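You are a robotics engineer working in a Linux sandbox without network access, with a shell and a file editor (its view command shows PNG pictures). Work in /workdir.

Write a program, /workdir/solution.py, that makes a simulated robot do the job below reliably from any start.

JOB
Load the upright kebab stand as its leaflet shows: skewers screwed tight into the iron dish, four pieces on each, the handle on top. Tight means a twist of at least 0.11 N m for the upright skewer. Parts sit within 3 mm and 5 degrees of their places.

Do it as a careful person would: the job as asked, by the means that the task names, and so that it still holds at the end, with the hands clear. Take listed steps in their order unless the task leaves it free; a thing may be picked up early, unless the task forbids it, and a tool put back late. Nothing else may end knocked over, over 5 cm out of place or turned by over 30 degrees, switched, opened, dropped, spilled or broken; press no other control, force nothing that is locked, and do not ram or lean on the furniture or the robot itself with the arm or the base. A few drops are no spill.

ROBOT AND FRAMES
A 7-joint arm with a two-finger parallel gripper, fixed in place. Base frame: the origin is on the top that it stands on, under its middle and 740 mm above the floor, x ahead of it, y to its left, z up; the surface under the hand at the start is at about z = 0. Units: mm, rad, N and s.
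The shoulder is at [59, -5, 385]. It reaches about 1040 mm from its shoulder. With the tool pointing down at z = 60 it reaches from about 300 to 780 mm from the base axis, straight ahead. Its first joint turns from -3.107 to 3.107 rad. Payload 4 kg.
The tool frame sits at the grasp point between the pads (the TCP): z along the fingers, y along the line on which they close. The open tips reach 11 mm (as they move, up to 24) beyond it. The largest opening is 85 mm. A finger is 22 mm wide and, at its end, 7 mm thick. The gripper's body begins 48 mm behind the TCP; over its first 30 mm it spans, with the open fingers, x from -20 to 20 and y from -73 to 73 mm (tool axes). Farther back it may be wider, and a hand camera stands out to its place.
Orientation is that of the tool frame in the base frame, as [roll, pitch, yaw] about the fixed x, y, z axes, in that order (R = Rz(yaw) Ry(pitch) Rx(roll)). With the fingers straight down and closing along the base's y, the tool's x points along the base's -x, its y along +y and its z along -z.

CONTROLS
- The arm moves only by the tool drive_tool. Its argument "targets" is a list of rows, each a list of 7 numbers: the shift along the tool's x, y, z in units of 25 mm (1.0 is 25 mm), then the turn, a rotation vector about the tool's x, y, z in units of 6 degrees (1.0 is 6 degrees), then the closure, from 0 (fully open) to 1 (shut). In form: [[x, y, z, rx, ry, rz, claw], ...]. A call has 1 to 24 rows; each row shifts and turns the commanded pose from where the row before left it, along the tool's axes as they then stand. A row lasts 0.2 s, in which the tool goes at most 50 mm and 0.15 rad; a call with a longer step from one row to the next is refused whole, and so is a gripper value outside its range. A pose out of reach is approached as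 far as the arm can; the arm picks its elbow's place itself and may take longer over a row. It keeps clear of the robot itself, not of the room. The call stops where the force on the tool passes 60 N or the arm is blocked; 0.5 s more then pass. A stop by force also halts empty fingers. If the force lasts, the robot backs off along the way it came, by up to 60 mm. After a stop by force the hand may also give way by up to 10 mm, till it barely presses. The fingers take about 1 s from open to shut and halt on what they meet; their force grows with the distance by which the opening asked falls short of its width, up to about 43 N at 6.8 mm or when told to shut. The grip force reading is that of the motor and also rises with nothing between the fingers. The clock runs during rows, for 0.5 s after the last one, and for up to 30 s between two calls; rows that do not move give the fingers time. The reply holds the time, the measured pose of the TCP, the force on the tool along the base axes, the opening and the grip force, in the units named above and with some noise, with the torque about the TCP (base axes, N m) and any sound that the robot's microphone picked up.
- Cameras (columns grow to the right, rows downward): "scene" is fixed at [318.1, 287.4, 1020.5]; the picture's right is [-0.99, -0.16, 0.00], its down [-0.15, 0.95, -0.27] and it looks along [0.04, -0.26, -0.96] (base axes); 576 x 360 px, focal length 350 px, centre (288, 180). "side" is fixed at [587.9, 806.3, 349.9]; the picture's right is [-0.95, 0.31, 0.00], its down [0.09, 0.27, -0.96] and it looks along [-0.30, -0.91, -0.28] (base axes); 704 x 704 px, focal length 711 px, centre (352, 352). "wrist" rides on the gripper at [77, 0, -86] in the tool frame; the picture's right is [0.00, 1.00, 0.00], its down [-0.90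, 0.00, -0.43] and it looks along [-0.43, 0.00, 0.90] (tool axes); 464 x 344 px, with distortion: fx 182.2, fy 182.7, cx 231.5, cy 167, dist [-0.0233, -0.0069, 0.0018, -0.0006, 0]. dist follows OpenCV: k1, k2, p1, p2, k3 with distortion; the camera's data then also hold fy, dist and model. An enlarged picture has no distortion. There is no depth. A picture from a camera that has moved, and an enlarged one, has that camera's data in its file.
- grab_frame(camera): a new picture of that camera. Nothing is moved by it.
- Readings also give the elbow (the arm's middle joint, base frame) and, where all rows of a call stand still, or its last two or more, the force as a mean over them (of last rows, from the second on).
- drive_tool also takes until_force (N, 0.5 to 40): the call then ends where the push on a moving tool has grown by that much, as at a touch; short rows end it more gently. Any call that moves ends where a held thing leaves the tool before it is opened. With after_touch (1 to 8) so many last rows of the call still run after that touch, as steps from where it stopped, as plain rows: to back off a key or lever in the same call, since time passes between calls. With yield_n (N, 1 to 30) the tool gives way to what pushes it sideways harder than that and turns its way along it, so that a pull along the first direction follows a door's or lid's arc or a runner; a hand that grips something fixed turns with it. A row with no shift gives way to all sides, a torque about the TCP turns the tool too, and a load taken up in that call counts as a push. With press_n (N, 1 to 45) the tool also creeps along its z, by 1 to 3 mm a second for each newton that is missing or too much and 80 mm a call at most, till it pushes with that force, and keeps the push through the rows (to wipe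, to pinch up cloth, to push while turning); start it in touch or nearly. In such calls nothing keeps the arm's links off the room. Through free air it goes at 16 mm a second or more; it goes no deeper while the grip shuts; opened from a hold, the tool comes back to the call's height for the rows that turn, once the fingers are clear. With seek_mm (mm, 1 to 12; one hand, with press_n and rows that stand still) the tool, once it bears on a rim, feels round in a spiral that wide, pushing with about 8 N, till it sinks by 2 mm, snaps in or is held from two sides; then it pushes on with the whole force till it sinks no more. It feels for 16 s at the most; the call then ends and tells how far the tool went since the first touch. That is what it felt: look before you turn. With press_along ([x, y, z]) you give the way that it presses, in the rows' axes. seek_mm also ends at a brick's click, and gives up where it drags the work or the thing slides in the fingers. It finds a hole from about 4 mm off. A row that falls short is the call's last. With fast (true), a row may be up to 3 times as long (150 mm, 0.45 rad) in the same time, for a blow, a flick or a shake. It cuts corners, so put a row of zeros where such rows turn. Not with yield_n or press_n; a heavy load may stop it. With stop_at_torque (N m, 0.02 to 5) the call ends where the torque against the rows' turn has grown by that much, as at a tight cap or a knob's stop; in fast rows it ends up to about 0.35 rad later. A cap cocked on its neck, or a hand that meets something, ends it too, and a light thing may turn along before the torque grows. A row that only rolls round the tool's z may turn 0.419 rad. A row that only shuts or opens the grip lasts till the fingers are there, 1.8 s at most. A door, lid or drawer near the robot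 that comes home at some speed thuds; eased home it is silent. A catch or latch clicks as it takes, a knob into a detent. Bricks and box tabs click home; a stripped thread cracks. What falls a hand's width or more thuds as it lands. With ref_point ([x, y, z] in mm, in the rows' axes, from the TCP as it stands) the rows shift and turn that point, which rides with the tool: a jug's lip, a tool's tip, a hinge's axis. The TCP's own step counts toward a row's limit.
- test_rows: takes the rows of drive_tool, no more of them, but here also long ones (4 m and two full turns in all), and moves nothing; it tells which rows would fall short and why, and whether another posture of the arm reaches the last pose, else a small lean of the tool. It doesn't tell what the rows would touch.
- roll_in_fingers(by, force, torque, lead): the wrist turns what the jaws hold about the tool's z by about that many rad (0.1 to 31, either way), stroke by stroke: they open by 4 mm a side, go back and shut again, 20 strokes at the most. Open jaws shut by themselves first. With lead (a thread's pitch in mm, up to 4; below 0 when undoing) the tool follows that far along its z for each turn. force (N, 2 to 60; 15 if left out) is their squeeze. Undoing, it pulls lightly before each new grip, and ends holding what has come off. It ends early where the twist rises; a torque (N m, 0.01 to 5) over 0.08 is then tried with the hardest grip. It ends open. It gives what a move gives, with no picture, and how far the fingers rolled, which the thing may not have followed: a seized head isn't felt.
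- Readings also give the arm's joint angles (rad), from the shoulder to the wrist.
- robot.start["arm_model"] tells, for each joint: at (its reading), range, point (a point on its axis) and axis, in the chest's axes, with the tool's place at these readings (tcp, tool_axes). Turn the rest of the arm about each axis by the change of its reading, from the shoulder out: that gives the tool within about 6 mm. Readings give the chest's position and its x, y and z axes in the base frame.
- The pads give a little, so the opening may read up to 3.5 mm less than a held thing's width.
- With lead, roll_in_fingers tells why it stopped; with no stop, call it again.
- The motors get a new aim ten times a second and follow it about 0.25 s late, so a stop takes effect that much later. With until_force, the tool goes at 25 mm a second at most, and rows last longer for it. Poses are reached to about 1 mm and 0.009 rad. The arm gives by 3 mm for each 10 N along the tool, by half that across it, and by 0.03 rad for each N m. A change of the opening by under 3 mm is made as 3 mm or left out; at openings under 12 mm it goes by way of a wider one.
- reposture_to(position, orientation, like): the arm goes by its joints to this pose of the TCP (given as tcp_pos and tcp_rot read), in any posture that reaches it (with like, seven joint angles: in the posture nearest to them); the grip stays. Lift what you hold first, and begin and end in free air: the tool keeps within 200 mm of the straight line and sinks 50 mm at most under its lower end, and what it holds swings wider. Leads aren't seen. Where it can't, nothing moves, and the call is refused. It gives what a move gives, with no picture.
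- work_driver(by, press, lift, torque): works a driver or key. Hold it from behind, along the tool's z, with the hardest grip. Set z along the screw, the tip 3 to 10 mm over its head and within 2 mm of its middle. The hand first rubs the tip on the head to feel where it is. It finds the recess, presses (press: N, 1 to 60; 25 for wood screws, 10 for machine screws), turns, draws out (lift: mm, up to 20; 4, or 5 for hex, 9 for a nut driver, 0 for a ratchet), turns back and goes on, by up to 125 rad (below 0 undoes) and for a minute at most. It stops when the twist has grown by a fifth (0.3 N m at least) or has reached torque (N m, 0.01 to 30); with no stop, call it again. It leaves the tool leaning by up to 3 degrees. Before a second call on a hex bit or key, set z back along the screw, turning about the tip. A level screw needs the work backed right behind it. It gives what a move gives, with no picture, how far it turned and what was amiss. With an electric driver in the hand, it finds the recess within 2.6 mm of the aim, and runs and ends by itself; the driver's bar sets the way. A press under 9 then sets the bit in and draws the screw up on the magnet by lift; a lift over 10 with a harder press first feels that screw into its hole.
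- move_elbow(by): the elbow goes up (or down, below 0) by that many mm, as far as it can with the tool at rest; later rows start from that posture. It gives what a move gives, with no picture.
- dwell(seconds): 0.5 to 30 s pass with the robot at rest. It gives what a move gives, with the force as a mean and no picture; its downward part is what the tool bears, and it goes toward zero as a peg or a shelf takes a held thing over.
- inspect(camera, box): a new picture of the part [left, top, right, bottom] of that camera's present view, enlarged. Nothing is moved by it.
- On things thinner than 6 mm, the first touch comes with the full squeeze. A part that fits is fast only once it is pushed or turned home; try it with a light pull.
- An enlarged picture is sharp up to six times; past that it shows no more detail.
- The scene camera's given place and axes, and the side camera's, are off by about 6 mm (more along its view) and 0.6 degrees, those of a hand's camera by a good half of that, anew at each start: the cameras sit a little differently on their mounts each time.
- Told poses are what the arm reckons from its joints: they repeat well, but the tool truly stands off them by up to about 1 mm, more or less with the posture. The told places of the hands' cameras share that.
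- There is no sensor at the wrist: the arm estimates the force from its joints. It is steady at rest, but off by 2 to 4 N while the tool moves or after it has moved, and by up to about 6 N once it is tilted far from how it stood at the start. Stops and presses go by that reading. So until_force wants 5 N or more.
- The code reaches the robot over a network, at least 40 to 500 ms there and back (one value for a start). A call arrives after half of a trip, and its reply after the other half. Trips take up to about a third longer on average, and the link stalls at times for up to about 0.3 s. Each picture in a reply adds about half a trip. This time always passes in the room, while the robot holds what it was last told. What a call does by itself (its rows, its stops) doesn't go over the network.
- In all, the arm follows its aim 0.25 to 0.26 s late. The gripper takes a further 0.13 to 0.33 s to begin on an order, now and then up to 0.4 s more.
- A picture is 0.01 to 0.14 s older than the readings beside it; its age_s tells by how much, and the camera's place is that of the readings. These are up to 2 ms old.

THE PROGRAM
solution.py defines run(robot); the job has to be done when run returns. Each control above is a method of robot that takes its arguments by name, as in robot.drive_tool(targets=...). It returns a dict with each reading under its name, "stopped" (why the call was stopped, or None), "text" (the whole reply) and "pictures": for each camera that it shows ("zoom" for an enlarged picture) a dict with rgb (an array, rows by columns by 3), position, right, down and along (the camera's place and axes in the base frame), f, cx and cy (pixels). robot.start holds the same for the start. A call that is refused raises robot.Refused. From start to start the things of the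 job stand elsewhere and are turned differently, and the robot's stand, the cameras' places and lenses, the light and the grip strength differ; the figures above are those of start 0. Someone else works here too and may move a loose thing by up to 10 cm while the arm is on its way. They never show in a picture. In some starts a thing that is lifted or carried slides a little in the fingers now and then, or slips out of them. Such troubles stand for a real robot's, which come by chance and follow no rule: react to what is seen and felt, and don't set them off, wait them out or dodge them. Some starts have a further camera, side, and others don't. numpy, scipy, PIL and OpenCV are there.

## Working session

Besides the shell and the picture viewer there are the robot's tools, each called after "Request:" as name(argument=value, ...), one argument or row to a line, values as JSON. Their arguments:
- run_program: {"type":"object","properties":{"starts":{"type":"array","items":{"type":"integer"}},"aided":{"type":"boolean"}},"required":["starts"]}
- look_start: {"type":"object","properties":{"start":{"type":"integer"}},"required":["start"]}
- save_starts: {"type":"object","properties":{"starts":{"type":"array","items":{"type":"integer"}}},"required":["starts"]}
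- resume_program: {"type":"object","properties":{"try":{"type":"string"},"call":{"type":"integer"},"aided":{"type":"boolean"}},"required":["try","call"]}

Start 0 reads:
t: 0.0
tcp_pos: [471.7, -239.6, 334.5]
tcp_rot: [3.142, 0.0, -3.142]
contact_force: [0.0, 0.0, 0.0]
wrist_torque: [0.0, 0.0, 0.0]
width: 85.2
grasp_force: 0.1
joint angles: [-0.244, 0.471, 0.438, 1.515, -0.208, 1.201, -2.426]
elbow: [246.0, -53.0, 758.9]
chest position: [0.1, 0.1, 384.9]
chest axes: [[1.0, 0.0, 0.0], [0.0, 1.0, 0.0], [0.0, 0.0, 1.0]]
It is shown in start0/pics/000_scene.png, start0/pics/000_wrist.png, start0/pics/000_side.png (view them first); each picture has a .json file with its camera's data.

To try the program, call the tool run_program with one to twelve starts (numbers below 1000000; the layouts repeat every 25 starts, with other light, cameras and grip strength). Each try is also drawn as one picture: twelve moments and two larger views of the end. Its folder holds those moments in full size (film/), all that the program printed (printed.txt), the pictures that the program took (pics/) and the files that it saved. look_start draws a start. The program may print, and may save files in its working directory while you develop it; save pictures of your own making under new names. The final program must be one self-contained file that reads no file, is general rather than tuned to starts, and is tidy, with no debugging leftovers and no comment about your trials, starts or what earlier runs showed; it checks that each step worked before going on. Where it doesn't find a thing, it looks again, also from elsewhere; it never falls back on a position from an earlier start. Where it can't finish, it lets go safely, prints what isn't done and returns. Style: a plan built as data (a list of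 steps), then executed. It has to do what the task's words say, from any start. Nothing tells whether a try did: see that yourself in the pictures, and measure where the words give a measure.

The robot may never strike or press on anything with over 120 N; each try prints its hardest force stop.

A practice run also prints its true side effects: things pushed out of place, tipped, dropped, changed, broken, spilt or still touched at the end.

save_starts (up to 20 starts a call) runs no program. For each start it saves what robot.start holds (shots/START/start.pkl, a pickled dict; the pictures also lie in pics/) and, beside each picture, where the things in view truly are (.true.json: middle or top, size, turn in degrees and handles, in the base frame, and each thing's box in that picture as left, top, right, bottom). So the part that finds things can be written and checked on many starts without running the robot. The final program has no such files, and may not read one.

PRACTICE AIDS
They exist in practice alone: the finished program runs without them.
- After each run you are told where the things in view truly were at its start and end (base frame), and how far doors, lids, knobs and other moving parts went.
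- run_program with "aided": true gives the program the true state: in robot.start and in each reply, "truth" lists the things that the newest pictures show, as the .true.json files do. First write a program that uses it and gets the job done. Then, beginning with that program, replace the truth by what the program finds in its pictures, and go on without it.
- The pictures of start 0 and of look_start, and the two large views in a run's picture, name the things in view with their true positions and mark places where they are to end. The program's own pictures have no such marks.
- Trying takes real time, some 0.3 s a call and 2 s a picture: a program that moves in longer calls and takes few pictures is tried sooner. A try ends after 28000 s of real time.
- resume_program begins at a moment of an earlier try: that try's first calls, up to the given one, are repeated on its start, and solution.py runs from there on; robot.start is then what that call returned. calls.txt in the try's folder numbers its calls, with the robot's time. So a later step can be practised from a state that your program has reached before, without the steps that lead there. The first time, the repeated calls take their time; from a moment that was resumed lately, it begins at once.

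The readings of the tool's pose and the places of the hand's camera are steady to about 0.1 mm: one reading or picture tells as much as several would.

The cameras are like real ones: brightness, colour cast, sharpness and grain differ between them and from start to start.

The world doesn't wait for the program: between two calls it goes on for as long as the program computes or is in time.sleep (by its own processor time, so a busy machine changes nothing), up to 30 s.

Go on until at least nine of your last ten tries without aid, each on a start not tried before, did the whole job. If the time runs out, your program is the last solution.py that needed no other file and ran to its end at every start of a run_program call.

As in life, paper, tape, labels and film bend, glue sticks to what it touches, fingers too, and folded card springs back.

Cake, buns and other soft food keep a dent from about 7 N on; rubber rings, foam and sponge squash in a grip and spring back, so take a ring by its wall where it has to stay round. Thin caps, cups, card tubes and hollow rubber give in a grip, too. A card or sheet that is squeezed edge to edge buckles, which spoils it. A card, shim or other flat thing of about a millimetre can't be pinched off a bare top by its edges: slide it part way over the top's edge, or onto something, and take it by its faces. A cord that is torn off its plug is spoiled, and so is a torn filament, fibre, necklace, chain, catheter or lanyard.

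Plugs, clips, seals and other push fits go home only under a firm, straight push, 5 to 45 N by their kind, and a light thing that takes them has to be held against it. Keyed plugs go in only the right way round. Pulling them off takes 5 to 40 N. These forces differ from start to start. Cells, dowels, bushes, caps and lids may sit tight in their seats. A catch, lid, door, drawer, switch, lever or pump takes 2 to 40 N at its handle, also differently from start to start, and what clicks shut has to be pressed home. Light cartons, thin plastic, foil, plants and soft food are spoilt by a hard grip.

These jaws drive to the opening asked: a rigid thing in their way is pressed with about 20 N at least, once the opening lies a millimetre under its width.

```bash
cd /workdir; ls -laR . | head -50; cat start0/pics/*.json; nproc; free -g; python3 -c "import cv2, numpy, scipy; print(cv2.__version__, numpy.__version__, scipy.__version__)"
```

```text
.:
total 16
drwxr-xr-x  4 agent agent 4096 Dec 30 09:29 .
drwxr-xr-x 22 root  root  4096 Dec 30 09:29 ..
drwxr-xr-x  2 agent agent 4096 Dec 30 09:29 pics
drwxr-xr-x  3 agent agent 4096 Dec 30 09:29 start0

./pics:
total 8
drwxr-xr-x 2 agent agent 4096 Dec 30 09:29 .
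drwxr-xr-x 4 agent agent 4096 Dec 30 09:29 ..

./start0:
total 12
drwxr-xr-x 3 agent agent 4096 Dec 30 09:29 .
drwxr-xr-x 4 agent agent 4096 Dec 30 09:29 ..
drwxr-xr-x 2 agent agent 4096 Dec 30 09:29 pics

./start0/pics:
total 1176
drwxr-xr-x 2 agent agent   4096 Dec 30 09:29 .
drwxr-xr-x 3 agent agent   4096 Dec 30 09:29 ..
-rw-r--r-- 1 agent agent    196 Jan  1  1970 000_scene.json
-rw-r--r-- 1 agent agent 307127 Jan  1  1970 000_scene.png
-rw-r--r-- 1 agent agent    195 Jan  1  1970 000_side.json
-rw-r--r-- 1 agent agent 588397 Jan  1  1970 000_side.png
-rw-r--r-- 1 agent agent    271 Jan  1  1970 000_wrist.json
-rw-r--r-- 1 agent agent 283580 Jan  1  1970 000_wrist.png
{"position": [318.1, 287.4, 1020.5], "right": [-0.9875, -0.1575, 0.0], "down": [-0.1518, 0.9517, -0.2668], "along": [0.042, -0.2635, -0.9637], "f": 350.5, "cx": 288.0, "cy": 180.0, "age_s": 0.125}{"position": [587.9, 806.3, 349.9], "right": [-0.9501, 0.3121, 0.0], "down": [0.0885, 0.2694, -0.9589], "along": [-0.2992, -0.9111, -0.2836], "f": 711.3, "cx": 352.0, "cy": 352.0, "age_s": 0.124}{"position": [394.9, -239.9, 420.7], "right": [0.0005, 1.0, 0.0003], "down": [0.9022, -0.0006, 0.4313], "along": [0.4313, -0.0, -0.9022], "f": 182.2, "cx": 231.5, "cy": 167.0, "fy": 182.7, "dist": [-0.0233, -0.0069, 0.0018, -0.0006, 0], "model": "radial", "age_s": 0.122}2
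               total        used        free      shared  buff/cache   available
Mem:               3           0           3           0           0           3
Swap:              0           0           0
4.12.0 2.3.5 1.16.1
```

View /workdir/start0/pics/000_scene.png

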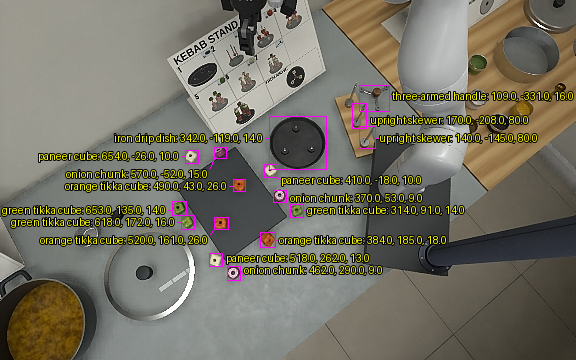

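View /workdir/start0/pics/000_wrist.png

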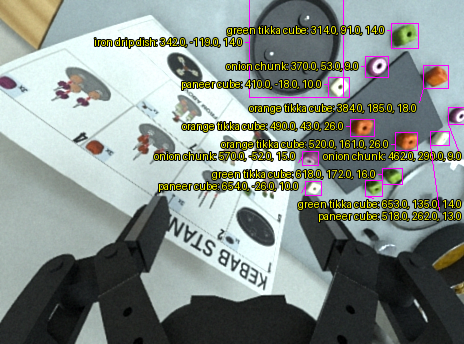

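View /workdir/start0/pics/000_side.png

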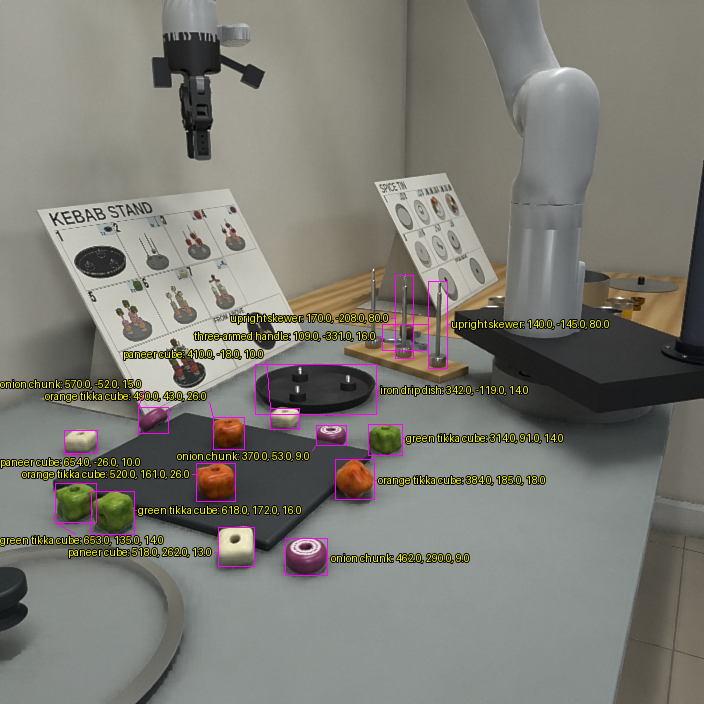

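Request:
save_starts(
  starts=[0,1,2,3,4,5,6,7,8,9,10,11,12,13,14,15,16,17,18,19],
)

```text
shots/0: start.pkl, pics/000_scene.true.json, pics/000_wrist.true.json, pics/000_side.true.json
shots/1: start.pkl, pics/000_scene.true.json, pics/000_wrist.true.json, pics/000_side.true.json
shots/2: start.pkl, pics/000_scene.true.json, pics/000_wrist.true.json, pics/000_side.true.json
shots/3: start.pkl, pics/000_scene.true.json, pics/000_wrist.true.json, pics/000_side.true.json
shots/4: start.pkl, pics/000_scene.true.json, pics/000_wrist.true.json, pics/000_side.true.json
shots/5: start.pkl, pics/000_scene.true.json, pics/000_wrist.true.json, pics/000_side.true.json
shots/6: start.pkl, pics/000_scene.true.json, pics/000_wrist.true.json, pics/000_side.true.json
shots/7: start.pkl, pics/000_scene.true.json, pics/000_wrist.true.json, pics/000_side.true.json
shots/8: start.pkl, pics/000_scene.true.json, pics/000_wrist.true.json, pics/000_side.true.json
shots/9: start.pkl, pics/000_scene.true.json, pics/000_wrist.true.json, pics/000_side.true.json
shots/10: start.pkl, pics/000_scene.true.json, pics/000_wrist.true.json, pics/000_side.true.json
shots/11: start.pkl, pics/000_scene.true.json, pics/000_wrist.true.json, pics/000_side.true.json
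shots/12: start.pkl, pics/000_scene.true.json, pics/000_wrist.true.json, pics/000_side.true.json
shots/13: start.pkl, pics/000_scene.true.json, pics/000_wrist.true.json, pics/000_side.true.json
shots/14: start.pkl, pics/000_scene.true.json, pics/000_wrist.true.json, pics/000_side.true.json
shots/15: start.pkl, pics/000_scene.true.json, pics/000_wrist.true.json, pics/000_side.true.json
shots/16: start.pkl, pics/000_scene.true.json, pics/000_wrist.true.json, pics/000_side.true.json
shots/17: start.pkl, pics/000_scene.true.json, pics/000_wrist.true.json, pics/000_side.true.json
shots/18: start.pkl, pics/000_scene.true.json, pics/000_wrist.true.json, pics/000_side.true.json
shots/19: start.pkl, pics/000_scene.true.json, pics/000_wrist.true.json, pics/000_side.true.json
```

Request:
save_starts(
  starts=[20,21,22,23,24],
)

```text
shots/20: start.pkl, pics/000_scene.true.json, pics/000_wrist.true.json, pics/000_side.true.json
shots/21: start.pkl, pics/000_scene.true.json, pics/000_wrist.true.json, pics/000_side.true.json
shots/22: start.pkl, pics/000_scene.true.json, pics/000_wrist.true.json, pics/000_side.true.json
shots/23: start.pkl, pics/000_scene.true.json, pics/000_wrist.true.json, pics/000_side.true.json
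shots/24: start.pkl, pics/000_scene.true.json, pics/000_wrist.true.json, pics/000_side.true.json
```

```bash
cd /workdir; ls shots/0 shots/0/pics; cat shots/0/pics/000_scene.true.json; echo; cat shots/0/pics/000_side.true.json; echo; python3 -c "
import pickle
s=pickle.load(open('shots/0/start.pkl','rb'))
for k,v in s.items():
    if k=='pictures':
        for c,p in v.items():
            print(c,{kk:(vv if kk!='rgb' else vv.shape) for kk,vv in p.items()})
    else: print(k,v)
"
```

```text
shots/0:
pics
start.pkl

shots/0/pics:
000_scene.json
000_scene.png
000_scene.true.json
000_side.json
000_side.png
000_side.true.json
000_wrist.json
000_wrist.png
000_wrist.true.json
{"time_s": 0.0, "things": [{"name": "iron drip dish", "centre": [342.0, -119.0, 14.0], "size": [172.0, 172.0, 27.0], "yaw": -46.0, "tilt": 0, "foot_top_z": [0.0, 27.0], "box": [269, 116, 326, 169]}, {"name": "orange tikka cube", "centre": [520.0, 161.0, 26.0], "size": [32.0, 32.0, 28.0], "yaw": -168.0, "tilt": 0, "foot_top_z": [12.0, 40.0], "box": [214, 217, 228, 229]}, {"name": "orange tikka cube", "centre": [490.0, 43.0, 26.0], "size": [32.0, 32.0, 28.0], "yaw": -87.0, "tilt": 0, "foot_top_z": [12.0, 40.0], "box": [233, 179, 245, 191]}, {"name": "orange tikka cube", "centre": [384.0, 185.0, 18.0], "size": [32.0, 32.0, 28.0], "yaw": -115.0, "tilt": 45, "foot_top_z": [-4.0, 39.0], "box": [260, 232, 275, 247]}, {"name": "onion chunk", "centre": [462.0, 290.0, 9.0], "size": [36.0, 36.0, 18.0], "yaw": -140.0, "tilt": 0, "foot_top_z": [0.0, 18.0], "box": [227, 266, 240, 280]}, {"name": "onion chunk", "centre": [370.0, 53.0, 9.0], "size": [36.0, 36.0, 18.0], "yaw": 140.0, "tilt": 0, "foot_top_z": [0.0, 18.0], "box": [273, 190, 286, 202]}, {"name": "onion chunk", "centre": [570.0, -52.0, 15.0], "size": [36.0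, 36.0, 18.0], "yaw": -29.0, "tilt": 45, "foot_top_z": [-6.0, 37.0], "box": [214, 147, 226, 158]}, {"name": "green tikka cube", "centre": [618.0, 172.0, 16.0], "size": [31.0, 31.0, 27.0], "yaw": 133.0, "tilt": 90, "foot_top_z": [0.0, 31.0], "box": [181, 215, 194, 229]}, {"name": "green tikka cube", "centre": [653.0, 135.0, 14.0], "size": [31.0, 31.0, 27.0], "yaw": -146.0, "tilt": 0, "foot_top_z": [0.0, 27.0], "box": [172, 201, 186, 215]}, {"name": "green tikka cube", "centre": [314.0, 91.0, 14.0], "size": [31.0, 31.0, 27.0], "yaw": -62.0, "tilt": 0, "foot_top_z": [0.0, 27.0], "box": [290, 204, 303, 217]}, {"name": "paneer cube", "centre": [518.0, 262.0, 13.0], "size": [30.0, 30.0, 20.0], "yaw": 170.0, "tilt": 18, "foot_top_z": [-2.0, 28.0], "box": [209, 253, 222, 266]}, {"name": "paneer cube", "centre": [654.0, -26.0, 10.0], "size": [30.0, 30.0, 20.0], "yaw": -23.0, "tilt": 0, "foot_top_z": [0.0, 20.0], "box": [185, 150, 198, 163]}, {"name": "paneer cube", "centre": [410.0, -18.0, 10.0], "size": [30.0, 30.0, 20.0], "yaw": 52.0, "tilt": 0, "foot_top_z": [0.0, 20.0], "box": [264, 164, 277, 177]}, {"name": "three-armed handle", "centre": [109.0, -331.0, 16.0], "size": [97.0, 86.0, 32.0], "yaw": 135.0, "tilt": 0, "foot_top_z": [0.0, 32.0], "box": [359, 85, 389, 111]}, {"name": "upright skewer", "centre": [140.0, -145.0, 80.0], "size": [28.0, 27.0, 132.0], "yaw": -155.0, "tilt": 0, "foot_top_z": [14.0, 146.0], "box": [359, 126, 375, 148]}, {"name": "upright skewer", "centre": [170.0, -208.0, 80.0], "size": [28.0, 27.0, 132.0], "yaw": -155.0, "tilt": 0, "foot_top_z": [14.0, 146.0], "box": [352, 103, 366, 128]}]}
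{"time_s": 0.0, "things": [{"name": "iron drip dish", "centre": [342.0, -119.0, 14.0], "size": [172.0, 172.0, 27.0], "yaw": -46.0, "tilt": 0, "foot_top_z": [0.0, 27.0], "box": [255, 364, 376, 414]}, {"name": "orange tikka cube", "centre": [520.0, 161.0, 26.0], "size": [32.0, 32.0, 28.0], "yaw": -168.0, "tilt": 0, "foot_top_z": [12.0, 40.0], "box": [196, 463, 235, 501]}, {"name": "orange tikka cube", "centre": [490.0, 43.0, 26.0], "size": [32.0, 32.0, 28.0], "yaw": -87.0, "tilt": 0, "foot_top_z": [12.0, 40.0], "box": [213, 417, 244, 449]}, {"name": "orange tikka cube", "centre": [384.0, 185.0, 18.0], "size": [32.0, 32.0, 28.0], "yaw": -115.0, "tilt": 45, "foot_top_z": [-4.0, 39.0], "box": [335, 459, 374, 499]}, {"name": "onion chunk", "centre": [462.0, 290.0, 9.0], "size": [36.0, 36.0, 18.0], "yaw": -140.0, "tilt": 0, "foot_top_z": [0.0, 18.0], "box": [285, 538, 327, 575]}, {"name": "onion chunk", "centre": [370.0, 53.0, 9.0], "size": [36.0, 36.0, 18.0], "yaw": 140.0, "tilt": 0, "foot_top_z": [0.0, 18.0], "box": [316, 425, 346, 445]}, {"name": "onion chunk", "centre": [570.0, -52.0, 15.0], "size": [36.0, 36.0, 18.0], "yaw": -29.0, "tilt": 45, "foot_top_z": [-6.0, 37.0], "box": [138, 407, 168, 433]}, {"name": "green tikka cube", "centre": [618.0, 172.0, 16.0], "size": [31.0, 31.0, 27.0], "yaw": 133.0, "tilt": 90, "foot_top_z": [0.0, 31.0], "box": [91, 491, 134, 534]}, {"name": "green tikka cube", "centre": [653.0, 135.0, 14.0], "size": [31.0, 31.0, 27.0], "yaw": -146.0, "tilt": 0, "foot_top_z": [0.0, 27.0], "box": [55, 483, 96, 522]}, {"name": "green tikka cube", "centre": [314.0, 91.0, 14.0], "size": [31.0, 31.0, 27.0], "yaw": -62.0, "tilt": 0, "foot_top_z": [0.0, 27.0], "box": [368, 424, 402, 455]}, {"name": "paneer cube", "centre": [518.0, 262.0, 13.0], "size": [30.0, 30.0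, 20.0], "yaw": 170.0, "tilt": 18, "foot_top_z": [-2.0, 28.0], "box": [218, 527, 254, 566]}, {"name": "paneer cube", "centre": [654.0, -26.0, 10.0], "size": [30.0, 30.0, 20.0], "yaw": -23.0, "tilt": 0, "foot_top_z": [0.0, 20.0], "box": [64, 430, 97, 453]}, {"name": "paneer cube", "centre": [410.0, -18.0, 10.0], "size": [30.0, 30.0, 20.0], "yaw": 52.0, "tilt": 0, "foot_top_z": [0.0, 20.0], "box": [270, 408, 299, 429]}, {"name": "three-armed handle", "centre": [109.0, -331.0, 16.0], "size": [97.0, 86.0, 32.0], "yaw": 135.0, "tilt": 0, "foot_top_z": [0.0, 32.0], "box": [382, 324, 428, 350]}, {"name": "upright skewer", "centre": [140.0, -145.0, 80.0], "size": [28.0, 27.0, 132.0], "yaw": -155.0, "tilt": 0, "foot_top_z": [14.0, 146.0], "box": [428, 281, 447, 368]}, {"name": "upright skewer", "centre": [170.0, -208.0, 80.0], "size": [28.0, 27.0, 132.0], "yaw": -155.0, "tilt": 0, "foot_top_z": [14.0, 146.0], "box": [395, 275, 413, 358]}]}
stopped None
text t: 0.0
tcp_pos: [471.7, -239.6, 334.5]
tcp_rot: [3.142, 0.0, -3.142]
contact_force: [0.0, 0.0, 0.0]
wrist_torque: [0.0, 0.0, 0.0]
width: 85.2
grasp_force: 0.1
joint angles: [-0.244, 0.471, 0.438, 1.515, -0.208, 1.201, -2.426]
elbow: [246.0, -53.0, 758.9]
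chest position: [0.1, 0.1, 384.9]
chest axes: [[1.0, 0.0, 0.0], [0.0, 1.0, 0.0], [0.0, 0.0, 1.0]]
t 0.0
tcp_pos [471.7, -239.6, 334.5]
tcp_rot [3.142, 0.0, -3.142]
contact_force [0.0, 0.0, 0.0]
wrist_torque [0.0, 0.0, 0.0]
width 85.2
grasp_force 0.1
joint angles [-0.244, 0.471, 0.438, 1.515, -0.208, 1.201, -2.426]
elbow [246.0, -53.0, 758.9]
chest position [0.1, 0.1, 384.9]
chest axes [[1.0, 0.0, 0.0], [0.0, 1.0, 0.0], [0.0, 0.0, 1.0]]
scene {'position': array([ 318.1,  287.4, 1020.5]), 'right': array([-0.9875, -0.1575,  0.    ]), 'down': array([-0.1518,  0.9517, -0.2668]), 'along': array([ 0.042 , -0.2635, -0.9637]), 'f': 350.5, 'cx': 288.0, 'cy': 180.0, 'age_s': 0.125, 'rgb': (360, 576, 3)}
wrist {'position': array([ 394.9, -239.9,  420.7]), 'right': array([5.e-04, 1.e+00, 3.e-04]), 'down': array([ 9.022e-01, -6.000e-04,  4.313e-01]), 'along': array([ 0.4313, -0.    , -0.9022]), 'f': 182.2, 'cx': 231.5, 'cy': 167.0, 'fy': 182.7, 'dist': array([-0.0233, -0.0069,  0.0018, -0.0006,  0.    ]), 'model': 'radial', 'age_s': 0.122, 'rgb': (344, 464, 3)}
side {'position': array([587.9, 806.3, 349.9]), 'right': array([-0.9501,  0.3121,  0.    ]), 'down': array([ 0.0885,  0.2694, -0.9589]), 'along': array([-0.2992, -0.9111, -0.2836]), 'f': 711.3, 'cx': 352.0, 'cy': 352.0, 'age_s': 0.124, 'rgb': (704, 704, 3)}
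arm_model {'at': [-0.24417, 0.47124, 0.43825, 1.51495, -0.20822, 1.20166, -2.42601], 'range': [[-3.05433, 3.05433], [-2.19911, 2.19911], [-3.05433, 3.05433], [0.03491, 2.53073], [-3.05433, 3.05433], [-2.04204, 2.04204], [-3.05433, 3.05433]], 'point': [[60.0, 0.0, -128.3], [58.7, -5.2, 0.0], [149.8, -34.5, 187.5], [246.2, -52.5, 373.7], [396.7, -175.1, 297.3], [471.4, -239.8, 259.1], [471.5, -239.6, 91.6]], 'axis': [[0.0, 0.0, 1.0], [0.2417, 0.9704, 0.0], [-0.4405, 0.1097, -0.891], [0.5857, 0.7873, -0.1926], [-0.7039, 0.6119, 0.3607], [0.6561, 0.7547, 0.0002], [-0.0003, 0.0, 1.0]], 'slides': [False, False, False, False, False, False, False], 'tcp': [471.6, -239.6, -50.4], 'tool_axes': [[-1.0, 0.0001, -0.0003], [0.0001, 1.0, 0.0], [0.0003, 0.0, -1.0]]}
```

```bash
cd /workdir; python3 -c "
import pickle,json,glob
for s in range(25):
    st=pickle.load(open(f'shots/{s}/start.pkl','rb'))
    print('== start',s,st['tcp_pos'],st['tcp_rot'],list(st['pictures']), st['pictures']['scene']['position'], st['pictures']['scene']['f'], st['chest position'])
    seen={}
    for f in glob.glob(f'shots/{s}/pics/*.true.json'):
        for t in json.load(open(f))['things']:
            seen[(t['name'],tuple(t['centre']))]=t
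    for k in sorted(seen):
        t=seen[k]
        print('  ',t['name'][:14],[int(x) for x in t['centre']],[int(x) for x in t['size']],int(t['yaw']),'tilt',t['tilt'],[int(x) for x in t['foot_top_z']], {a:b for a,b in t.items() if a not in ('name','centre','size','yaw','tilt','foot_top_z','box')} or '')
" > truths.txt; head -150 truths.txt
```

```text
== start 0 [471.7, -239.6, 334.5] [3.142, 0.0, -3.142] ['scene', 'wrist', 'side'] [ 318.1  287.4 1020.5] 350.5 [0.1, 0.1, 384.9]
   green tikka cu [314, 91, 14] [31, 31, 27] -62 tilt 0 [0, 27] 
   green tikka cu [618, 172, 16] [31, 31, 27] 133 tilt 90 [0, 31] 
   green tikka cu [653, 135, 14] [31, 31, 27] -146 tilt 0 [0, 27] 
   iron drip dish [342, -119, 14] [172, 172, 27] -46 tilt 0 [0, 27] 
   onion chunk [370, 53, 9] [36, 36, 18] 140 tilt 0 [0, 18] 
   onion chunk [462, 290, 9] [36, 36, 18] -140 tilt 0 [0, 18] 
   onion chunk [570, -52, 15] [36, 36, 18] -29 tilt 45 [-6, 37] 
   orange tikka c [384, 185, 18] [32, 32, 28] -115 tilt 45 [-4, 39] 
   orange tikka c [490, 43, 26] [32, 32, 28] -87 tilt 0 [12, 40] 
   orange tikka c [520, 161, 26] [32, 32, 28] -168 tilt 0 [12, 40] 
   paneer cube [410, -18, 10] [30, 30, 20] 52 tilt 0 [0, 20] 
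   paneer cube [518, 262, 13] [30, 30, 20] 170 tilt 18 [-2, 28] 
   paneer cube [654, -26, 10] [30, 30, 20] -23 tilt 0 [0, 20] 
   three-armed ha [109, -331, 16] [97, 86, 32] 135 tilt 0 [0, 32] 
   upright skewer [140, -145, 80] [28, 27, 132] -155 tilt 0 [14, 146] 
   upright skewer [170, -208, 80] [28, 27, 132] -155 tilt 0 [14, 146] 
== start 1 [508.2, 114.3, 256.1] [-3.142, 0.0, 3.142] ['scene', 'wrist', 'side'] [ 235.7 -463.8 1063.1] 439.1 [-0.0, -0.0, 384.9]
   green tikka cu [262, 47, 14] [31, 31, 27] 44 tilt 0 [0, 27] 
   green tikka cu [331, 136, 16] [31, 31, 27] 45 tilt 90 [0, 31] 
   green tikka cu [444, 55, 26] [31, 31, 27] -108 tilt 0 [12, 39] 
   iron drip dish [620, -105, 14] [172, 172, 27] 152 tilt 0 [0, 27] 
   onion chunk [352, -215, 9] [36, 36, 18] -54 tilt 0 [0, 18] 
   onion chunk [480, 186, 9] [36, 36, 18] -84 tilt 0 [0, 18] 
   onion chunk [506, -219, 9] [36, 36, 18] -4 tilt 0 [0, 18] 
   orange tikka c [405, 210, 14] [32, 32, 28] -144 tilt 0 [0, 28] 
   orange tikka c [453, -140, 14] [32, 32, 28] 22 tilt 0 [0, 28] 
   orange tikka c [530, 113, 14] [32, 32, 28] 124 tilt 0 [0, 28] 
   paneer cube [283, -140, 10] [30, 30, 20] -20 tilt 0 [0, 20] 
   paneer cube [433, -195, 10] [30, 30, 20] 38 tilt 0 [0, 20] 
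   paneer cube [554, 32, 22] [30, 30, 20] 157 tilt 0 [12, 32] 
   three-armed ha [859, -325, 16] [97, 86, 32] -93 tilt 0 [0, 32] 
   upright skewer [603, -438, 80] [28, 27, 132] -23 tilt 0 [14, 146] 
   upright skewer [631, -374, 80] [28, 27, 132] -23 tilt 0 [14, 146] 
== start 2 [464.0, 205.6, 283.6] [-3.141, 0.0, -3.141] ['scene', 'wrist', 'side'] [ 431.9 -340.3 1055.4] 494.5 [0.1, 0.2, 384.8]
   green tikka cu [223, 167, 14] [31, 31, 27] 129 tilt 0 [0, 27] 
   green tikka cu [389, 86, 26] [31, 31, 27] -173 tilt 0 [12, 39] 
   green tikka cu [468, 157, 17] [31, 31, 27] 24 tilt 45 [-4, 38] 
   iron drip dish [501, -100, 14] [172, 172, 27] 133 tilt 0 [0, 27] 
   onion chunk [280, 97, 21] [36, 36, 18] -176 tilt 0 [12, 30] 
   onion chunk [350, -153, 9] [36, 36, 18] -51 tilt 0 [0, 18] 
   onion chunk [410, -18, 15] [36, 36, 18] -166 tilt 45 [-9, 39] 
   orange tikka c [160, 37, 14] [32, 32, 28] -109 tilt 0 [0, 28] 
   orange tikka c [317, 28, 26] [32, 32, 28] -26 tilt 0 [12, 40] 
   orange tikka c [395, 184, 26] [32, 32, 28] -155 tilt 0 [12, 40] 
   paneer cube [250, -98, 10] [30, 30, 20] -109 tilt 0 [0, 20] 
   paneer cube [296, 235, 10] [30, 30, 20] 78 tilt 0 [0, 20] 
   paneer cube [614, -19, 10] [30, 30, 20] -90 tilt 0 [0, 20] 
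   three-armed ha [809, -195, 16] [97, 86, 32] -63 tilt 0 [0, 32] 
   upright skewer [522, -315, 80] [28, 27, 132] -54 tilt 0 [14, 146] 
   upright skewer [578, -274, 80] [28, 27, 132] -54 tilt 0 [14, 146] 
== start 3 [420.2, 178.5, 295.9] [-3.14, 0.002, 3.14] ['scene', 'wrist', 'side'] [ 226.7  300.5 1099.3] 327.0 [0.0, 0.0, 384.8]
   green tikka cu [176, 570, 26] [31, 31, 27] 41 tilt 0 [12, 39] 
   green tikka cu [337, 522, 26] [31, 31, 27] 116 tilt 0 [12, 39] 
   green tikka cu [357, 600, 16] [31, 31, 27] -84 tilt 18 [-2, 34] 
   iron drip dish [325, 232, 14] [172, 172, 27] -87 tilt 0 [0, 27] 
   onion chunk [156, 340, 9] [36, 36, 18] -111 tilt 0 [0, 18] 
   onion chunk [279, 597, 14] [36, 36, 18] -2 tilt 29 [-3, 31] 
   onion chunk [281, 472, 21] [36, 36, 18] -174 tilt 0 [12, 30] 
   orange tikka c [112, 560, 14] [32, 32, 28] 77 tilt 0 [0, 28] 
   orange tikka c [141, 477, 14] [32, 32, 28] -116 tilt 0 [0, 28] 
   orange tikka c [490, 570, 14] [32, 32, 28] 77 tilt 0 [0, 28] 
   paneer cube [212, 407, 22] [30, 30, 20] -41 tilt 0 [12, 32] 
   paneer cube [293, 381, 22] [30, 30, 20] -29 tilt 0 [12, 32] 
   paneer cube [418, 607, 10] [30, 30, 20] 128 tilt 0 [0, 20] 
   three-armed ha [346, -85, 16] [97, 86, 32] 24 tilt 0 [0, 32] 
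   upright skewer [222, 32, 80] [28, 27, 132] -77 tilt 0 [14, 146] 
   upright skewer [290, 47, 80] [28, 27, 132] -77 tilt 0 [14, 146] 
== start 4 [370.8, -419.8, 268.3] [-3.142, 0.0, -3.142] ['scene', 'wrist', 'side'] [ 503.8  -46.5 1075.8] 414.0 [-0.1, 0.1, 384.9]
   green tikka cu [421, -96, 14] [31, 31, 27] 91 tilt 0 [0, 27] 
   green tikka cu [532, -404, 26] [31, 31, 27] -66 tilt 0 [12, 39] 
   green tikka cu [665, -318, 16] [31, 31, 27] -96 tilt 90 [0, 31] 
   iron drip dish [278, -273, 14] [172, 172, 27] -178 tilt 0 [0, 27] 
   onion chunk [511, -284, 21] [36, 36, 18] 60 tilt 0 [12, 30] 
   onion chunk [538, -468, 9] [36, 36, 18] 105 tilt 0 [0, 18] 
   onion chunk [654, -201, 9] [36, 36, 18] -17 tilt 0 [0, 18] 
   orange tikka c [326, -139, 14] [32, 32, 28] 75 tilt 0 [0, 28] 
   orange tikka c [468, -167, 26] [32, 32, 28] 176 tilt 0 [12, 40] 
   orange tikka c [611, -116, 14] [32, 32, 28] -30 tilt 0 [0, 28] 
   paneer cube [391, -438, 10] [30, 30, 20] 119 tilt 0 [0, 20] 
   paneer cube [530, -164, 22] [30, 30, 20] 127 tilt 0 [12, 32] 
   paneer cube [550, -107, 10] [30, 30, 20] -147 tilt 0 [0, 20] 
   three-armed ha [-33, -395, 16] [97, 86, 32] -84 tilt 0 [0, 32] 
   upright skewer [87, -262, 80] [28, 27, 132] 167 tilt 0 [14, 146] 
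   upright skewer [102, -194, 80] [28, 27, 132] 167 tilt 0 [14, 146] 
== start 5 [257.4, -343.9, 290.2] [3.142, 0.0, 3.142] ['scene', 'wrist', 'side'] [ 384.     1.5 1024.2] 494.5 [-0.0, 0.0, 384.7]
   green tikka cu [302, -55, 14] [31, 31, 27] 122 tilt 0 [0, 27] 
   green tikka cu [356, -137, 17] [31, 31, 27] 178 tilt 24 [-2, 35] 
   green tikka cu [530, -408, 14] [31, 31, 27] -152 tilt 0 [0, 27] 
   iron drip dish [220, -212, 14] [172, 172, 27] -172 tilt 0 [0, 27] 
   onion chunk [358, -200, 15] [36, 36, 18] -117 tilt 35 [-7, 36] 
   onion chunk [472, -100, 15] [36, 36, 18] 51 tilt 37 [-7, 37] 
   onion chunk [534, -70, 9] [36, 36, 18] -73 tilt 0 [0, 18] 
   orange tikka c [339, -362, 14] [32, 32, 28] 30 tilt 0 [0, 28] 
   orange tikka c [393, -68, 14] [32, 32, 28] -107 tilt 0 [0, 28] 
   orange tikka c [471, -245, 26] [32, 32, 28] -173 tilt 0 [12, 40] 
   paneer cube [245, -392, 10] [30, 30, 20] 67 tilt 0 [0, 20] 
   paneer cube [373, -267, 22] [30, 30, 20] 63 tilt 0 [12, 32] 
   paneer cube [604, -140, 10] [30, 30, 20] -79 tilt 0 [0, 20] 
   three-armed ha [-69, -298, 16] [97, 86, 32] -77 tilt 0 [0, 32] 
   upright skewer [65, -245, 80] [28, 27, 132] -180 tilt 0 [14, 146] 
   upright skewer [65, -175, 80] [28, 27, 132] -180 tilt 0 [14, 146] 
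== start 6 [84.0, -536.9, 241.1] [-3.141, 0.0, -3.14] ['scene', 'wrist', 'side'] [ 351.9 -537.7 1080.8] 437.3 [-0.0, 0.1, 384.9]
   green tikka cu [115, -298, 14] [31, 31, 27] -47 tilt 0 [0, 27] 
   green tikka cu [275, -304, 26] [31, 31, 27] 172 tilt 0 [12, 39] 
   green tikka cu [451, -263, 14] [31, 31, 27] 131 tilt 0 [0, 27] 
   iron drip dish [362, -543, 14] [172, 172, 27] 179 tilt 0 [0, 27] 
   onion chunk [108, -359, 9] [36, 36, 18] 130 tilt 0 [0, 18] 
   onion chunk [138, -440, 9] [36, 36, 18] -178 tilt 0 [0, 18] 
   onion chunk [437, -136, 9] [36, 36, 18] 142 tilt 0 [0, 18] 
   orange tikka c [141, -235, 17] [32, 32, 28] 53 tilt 16 [-3, 37] 
   orange tikka c [236, -487, 14] [32, 32, 28] 157 tilt 0 [0, 28] 
   orange tikka c [244, -194, 26] [32, 32, 28] 158 tilt 0 [12, 40] 
   paneer cube [336, -402, 10] [30, 30, 20] 42 tilt 0 [0, 20] 
   paneer cube [443, -202, 14] [30, 30, 20] 81 tilt 45 [-4, 32] 
   paneer cube [453, -421, 10] [30, 30, 20] -146 tilt 0 [0, 20] 
   three-armed ha [118, -794, 16] [97, 86, 32] -43 tilt 0 [0, 32] 
   upright skewer [238, -689, 80] [28, 27, 132] -89 tilt 0 [14, 146] 
   upright skewer [308, -687, 80] [28, 27, 132] -89 tilt 0 [14, 146] 
== start 7 [67.2, -525.8, 280.0] [3.141, 0.0, -3.142] ['scene', 'wrist', 'side'] [ 170.3   95.8 1013.4] 447.3 [0.1, -0.1, 384.7]
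   green tikka cu [186, -452, 14] [31, 31, 27] 163 tilt 0 [0, 27] 
   green tikka cu [476, -134, 14] [31, 31, 27] 83 tilt 0 [0, 27] 
   green tikka cu [668, -407, 16] [31, 31, 27] 89 tilt 90 [0, 31] 
   iron drip dish [277, -258, 14] [172, 172, 27] 168 tilt 0 [0, 27] 
   onion chunk [323, -410, 9] [36, 36, 18] 144 tilt 0 [0, 18] 
   onion chunk [326, -111, 9] [36, 36, 18] 166 tilt 0 [0, 18] 
   onion chunk [651, -250, 9] [36, 36, 18] -12 tilt 0 [0, 18] 
   orange tikka c [541, -209, 26] [32, 32, 28] -173 tilt 0 [12, 40] 
   orange tikka c [555, -427, 26] [32, 32, 28] 153 tilt 0 [12, 40] 
   orange tikka c [612, -107, 14] [32, 32, 28] 41 tilt 0 [0, 28] 
   paneer cube [415, -114, 10] [30, 30, 20] 135 tilt 0 [0, 20] 
   paneer cube [655, -166, 10] [30, 30, 20] -82 tilt 0 [0, 20] 
   paneer cube [658, -325, 10] [30, 30, 20] -62 tilt 0 [0, 20] 
   three-armed ha [5, -202, 16] [97, 86, 32] 92 tilt 0 [0, 32] 
   upright skewer [115, -295, 80] [28, 27, 132] -180 tilt 0 [14, 146] 
   upright skewer [115, -225, 80] [28, 27, 132] -180 tilt 0 [14, 146] 
== start 8 [544.6, -145.9, 252.7] [3.142, 0.001, -3.141] ['scene', 'wrist', 'side'] [ 540.1  -27.1 1395.4] 494.5 [0.1, -0.0, 384.9]
   green tikka cu [432, 281, 14] [31, 31, 27] -150 tilt 0 [0, 27] 
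   green tikka cu [601, 247, 26] [31, 31, 27] -151 tilt 0 [12, 39] 
   green tikka cu [651, 211, 26] [31, 31, 27] -92 tilt 0 [12, 39] 
   iron drip dish [415, 12, 14] [172, 172, 27] -135 tilt 0 [0, 27] 
   onion chunk [392, 168, 9] [36, 36, 18] -157 tilt 0 [0, 18] 
   onion chunk [687, 132, 21] [36, 36, 18] 18 tilt 0 [12, 30] 
   onion chunk [725, 42, 9] [36, 36, 18] -42 tilt 0 [0, 18] 
   orange tikka c [339, 204, 14] [32, 32, 28] 131 tilt 0 [0, 28] 
   orange tikka c [500, 131, 26] [32, 32, 28] -154 tilt 0 [12, 40] 
   orange tikka c [565, 351, 14] [32, 32, 28] 140 tilt 0 [0, 28] 
   paneer cube [481, 310, 10] [30, 30, 20] -91 tilt 0 [0, 20] 
   paneer cube [530, 217, 22] [30, 30, 20] 154 tilt 0 [12, 32] 
   paneer cube [554, -11, 10] [30, 30, 20] -44 tilt 0 [0, 20] 
```

```bash
cd /workdir; mkdir -p v; python3 -c "
import pickle,cv2,numpy as np
st=pickle.load(open('shots/0/start.pkl','rb'))
im=st['pictures']['side']['rgb']
cv2.imwrite('v/a.png',cv2.resize(im[170:440,20:340,::-1],None,fx=4,fy=4,interpolation=cv2.INTER_CUBIC))
cv2.imwrite('v/b.png',cv2.resize(im[250:600,30:500,::-1],None,fx=3,fy=3,interpolation=cv2.INTER_CUBIC))
"
```

```text
(no output)
```

View /workdir/v/a.png

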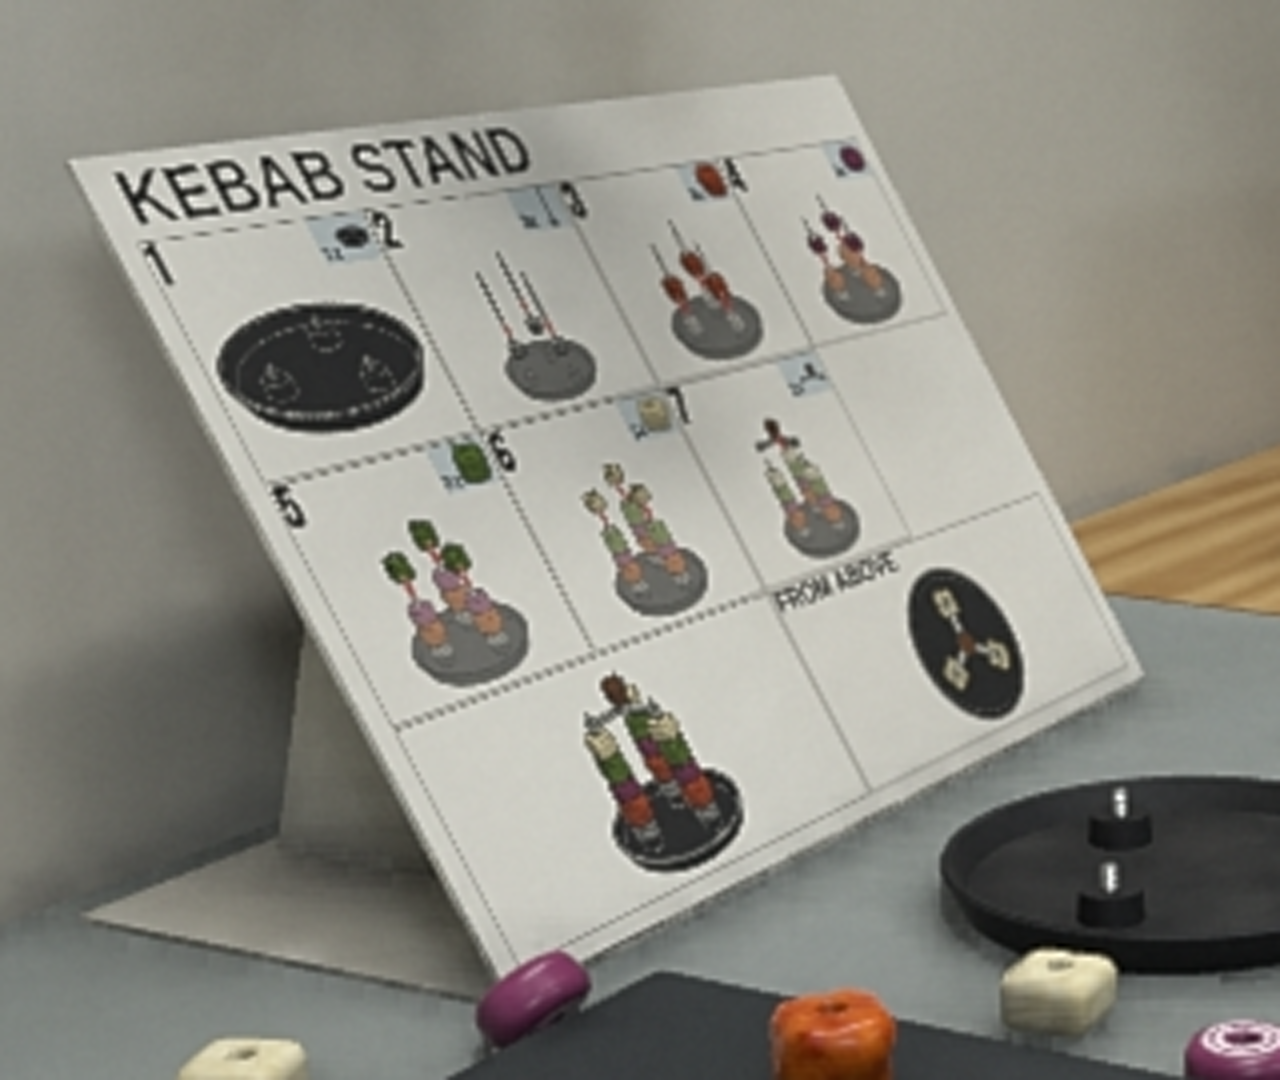

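View /workdir/v/b.png

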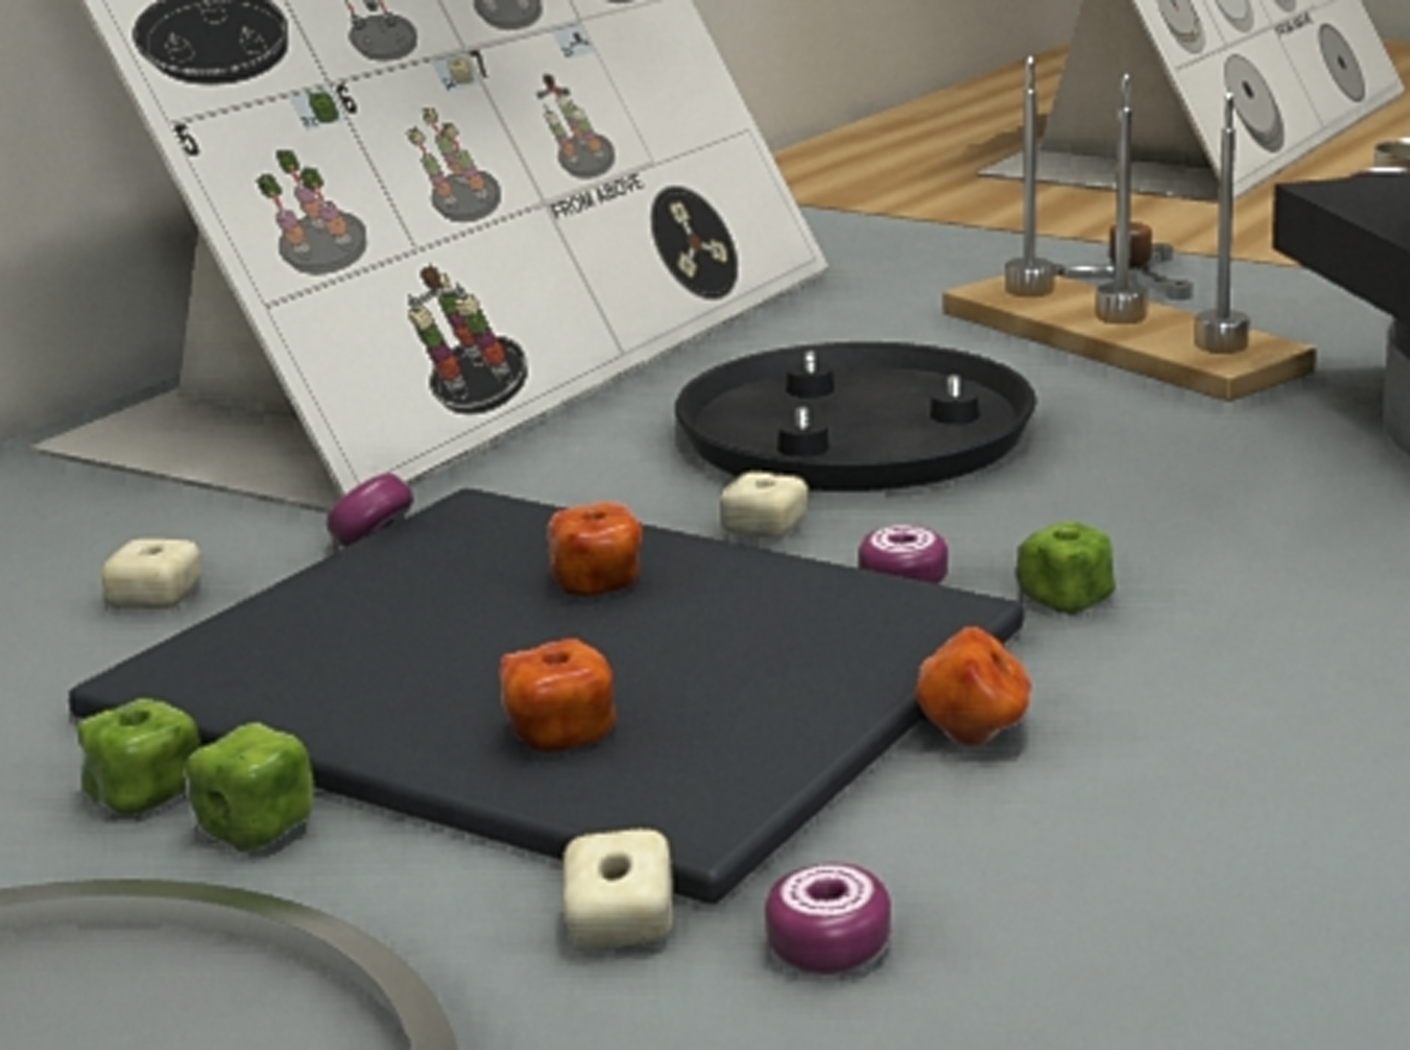

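```bash
cd /workdir; grep -E "==|dish|three|skewer" truths.txt | sed -n 46,200p | cut -c1-110 | sed 's/\[172, 172, 27\]//; s/\[97, 86, 32\]//; s/\[28, 27, 132\]//; s/tilt 0.*//'; grep -v "tilt 0" truths.txt | grep -v == | awk '{print $1,$(NF-2)}' | sort | uniq -c | awk '{printf "%s:%s x%s; ",$2,$3,$1}'
```

```text
== start 9 [259.2, -416.8, 325.1] [3.142, 0.0, -3.14] ['scene', 'wrist', 'side'] [ 370.4  -87.9 1076. ] 494.5 
   iron drip dish [271, -242, 14]  180 
   three-armed ha [-72, -309, 16]  -56 
   upright skewer [85, -165, 80]  -169 
   upright skewer [98, -234, 80]  -169 
== start 10 [222.0, 447.5, 281.0] [-3.14, 0.002, 3.133] ['scene', 'wrist', 'side'] [ 515.1  -23.4 1033.8] 353.
   iron drip dish [254, 173, 14]  -81 
   three-armed ha [234, -157, 16]  -125 
   upright skewer [255, -8, 80]  -87 
   upright skewer [325, -4, 80]  -87 
== start 11 [515.8, -171.6, 332.2] [-3.142, 0.0, 3.14] ['scene', 'wrist', 'side'] [ 292.9  485.5 1338.3] 494.5
   iron drip dish [383, -4, 14]  -139 
   three-armed ha [268, -292, 16]  63 
   upright skewer [268, -127, 80]  -134 
   upright skewer [318, -176, 80]  -134 
== start 12 [228.3, 407.7, 260.3] [-3.141, 0.0, -3.14] ['scene', 'wrist', 'side'] [ 560.8  217.2 1021.8] 444.5
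   iron drip dish [313, 227, 14]  -2 
   three-armed ha [235, -65, 16]  140 
   upright skewer [232, 59, 80]  -83 
   upright skewer [302, 67, 80]  -83 
== start 13 [389.0, 340.6, 339.3] [-3.141, 0.0, -3.14] ['scene', 'wrist', 'side'] [ -95.8  376.1 1052.7] 406.2
   iron drip dish [262, 224, 14]  -95 
   three-armed ha [287, -107, 16]  -108 
   upright skewer [276, 32, 80]  -92 
   upright skewer [346, 30, 80]  -92 
== start 14 [315.0, -426.6, 326.0] [3.142, 0.0, 3.142] ['scene', 'wrist', 'side'] [ 454.5 -303.4 1475.9] 465.7
   iron drip dish [225, -281, 14]  165 
   three-armed ha [-123, -390, 16]  26 
   upright skewer [16, -269, 80]  174 
   upright skewer [23, -199, 80]  174 
== start 15 [527.8, -129.3, 284.8] [3.141, 0.0, -3.142] ['scene', 'wrist', 'side'] [ 133.8 -242.9 1061.7] 356.
   iron drip dish [304, -88, 14]  -135 
   three-armed ha [100, -366, 16]  -74 
   upright skewer [107, -191, 80]  -114 
   upright skewer [171, -220, 80]  -114 
== start 16 [415.5, -368.3, 330.6] [-3.141, 0.0, -3.142] ['scene', 'wrist', 'side'] [-131.3 -452.  1361. ] 455
   iron drip dish [178, -213, 14]  105 
   three-armed ha [-128, -311, 16]  170 
   upright skewer [-8, -178, 80]  -179 
   upright skewer [-6, -248, 80]  -179 
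== start 17 [294.2, -334.2, 298.7] [3.141, 0.0, -3.141] ['scene', 'wrist', 'side'] [ 320.9 -386.1 1475.4] 494.
   iron drip dish [181, -280, 14]  173 
   three-armed ha [-76, -492, 16]  79 
   upright skewer [10, -247, 80]  174 
   upright skewer [18, -177, 80]  174 
== start 18 [496.3, -221.4, 345.7] [3.141, 0.0, -3.141] ['scene', 'wrist', 'side'] [ 309.2  319.5 1062.5] 359.
   iron drip dish [397, 19, 14]  -132 
   three-armed ha [71, -199, 16]  35 
   upright skewer [233, -102, 80]  -155 
   upright skewer [262, -165, 80]  -155 
== start 19 [539.2, 64.9, 242.9] [-3.142, -0.004, 3.138] ['scene', 'wrist', 'side'] [ 371.7 -312.4 1071.8] 414
   iron drip dish [285, -167, 14]  178 
   three-armed ha [-34, -282, 16]  121 
   upright skewer [85, -185, 80]  -177 
   upright skewer [89, -254, 80]  -177 
== start 20 [563.5, -142.7, 313.0] [3.141, 0.0, 3.141] ['scene', 'wrist', 'side'] [  45.7  -45.3 1050.7] 404.9
   iron drip dish [293, -238, 14]  11 
   three-armed ha [-41, -267, 16]  5 
   upright skewer [77, -188, 80]  -172 
   upright skewer [86, -257, 80]  -172 
== start 21 [532.3, -108.3, 270.2] [3.142, 0.0, 3.141] ['scene', 'wrist', 'side'] [ 505.2 -360.7 1460.1] 494.5
   iron drip dish [571, -190, 14]  134 
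   three-armed ha [874, -334, 16]  -169 
   upright skewer [616, -370, 80]  -54 
   upright skewer [672, -328, 80]  -54 
== start 22 [474.9, 279.7, 303.5] [-3.141, 0.0, 3.14] ['scene', 'wrist', 'side'] [ 632.9  -80.4 1095.4] 459.4 
   iron drip dish [522, 351, 14]  164 
   three-armed ha [860, 363, 16]  -18 
   upright skewer [708, 219, 80]  14 
   upright skewer [726, 151, 80]  14 
== start 23 [494.3, -276.9, 311.9] [3.141, 0.0, 3.141] ['scene', 'wrist', 'side'] [ 134.  -415.8 1112.8] 346.4
   iron drip dish [228, -246, 14]  170 
   three-armed ha [-158, -404, 16]  67 
   upright skewer [14, -176, 80]  -167 
   upright skewer [30, -244, 80]  -167 
== start 24 [543.3, -12.3, 244.7] [3.141, 0.0, -3.141] ['scene', 'wrist', 'side'] [ 389.3 -481.5 1006.3] 439.6
   iron drip dish [276, -214, 14]  -178 
   three-armed ha [-14, -280, 16]  -53 
   upright skewer [115, -179, 80]  -177 
   upright skewer [118, -248, 80]  -177 
green:18 x1; green:19 x1; green:24 x1; green:45 x2; green:90 x6; onion:29 x1; onion:35 x1; onion:37 x1; onion:45 x2; orange:16 x2; orange:22 x1; orange:45 x1; orange:90 x4; paneer:14 x1; paneer:18 x1; paneer:21 x1; paneer:41 x1; paneer:44 x1; paneer:45 x2; paneer:46 x1; 
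```

```bash
cd /workdir; python3 -c "
import pickle,cv2,numpy as np
for g,(a,b) in enumerate([(0,9),(9,18),(18,25)]):
    ims=[]
    for s in range(a,b):
        st=pickle.load(open(f'shots/{s}/start.pkl','rb'))
        im=st['pictures']['scene']['rgb'][:,:,::-1].copy()
        cv2.putText(im,str(s),(5,20),0,0.7,(0,255,255),2)
        ims.append(im)
    while len(ims)<9: ims.append(ims[0]*0)
    cv2.imwrite(f'v/sc{g}.png',np.vstack([np.hstack(ims[i:i+3]) for i in (0,3,6)]))
"
```

```text
(no output)
```

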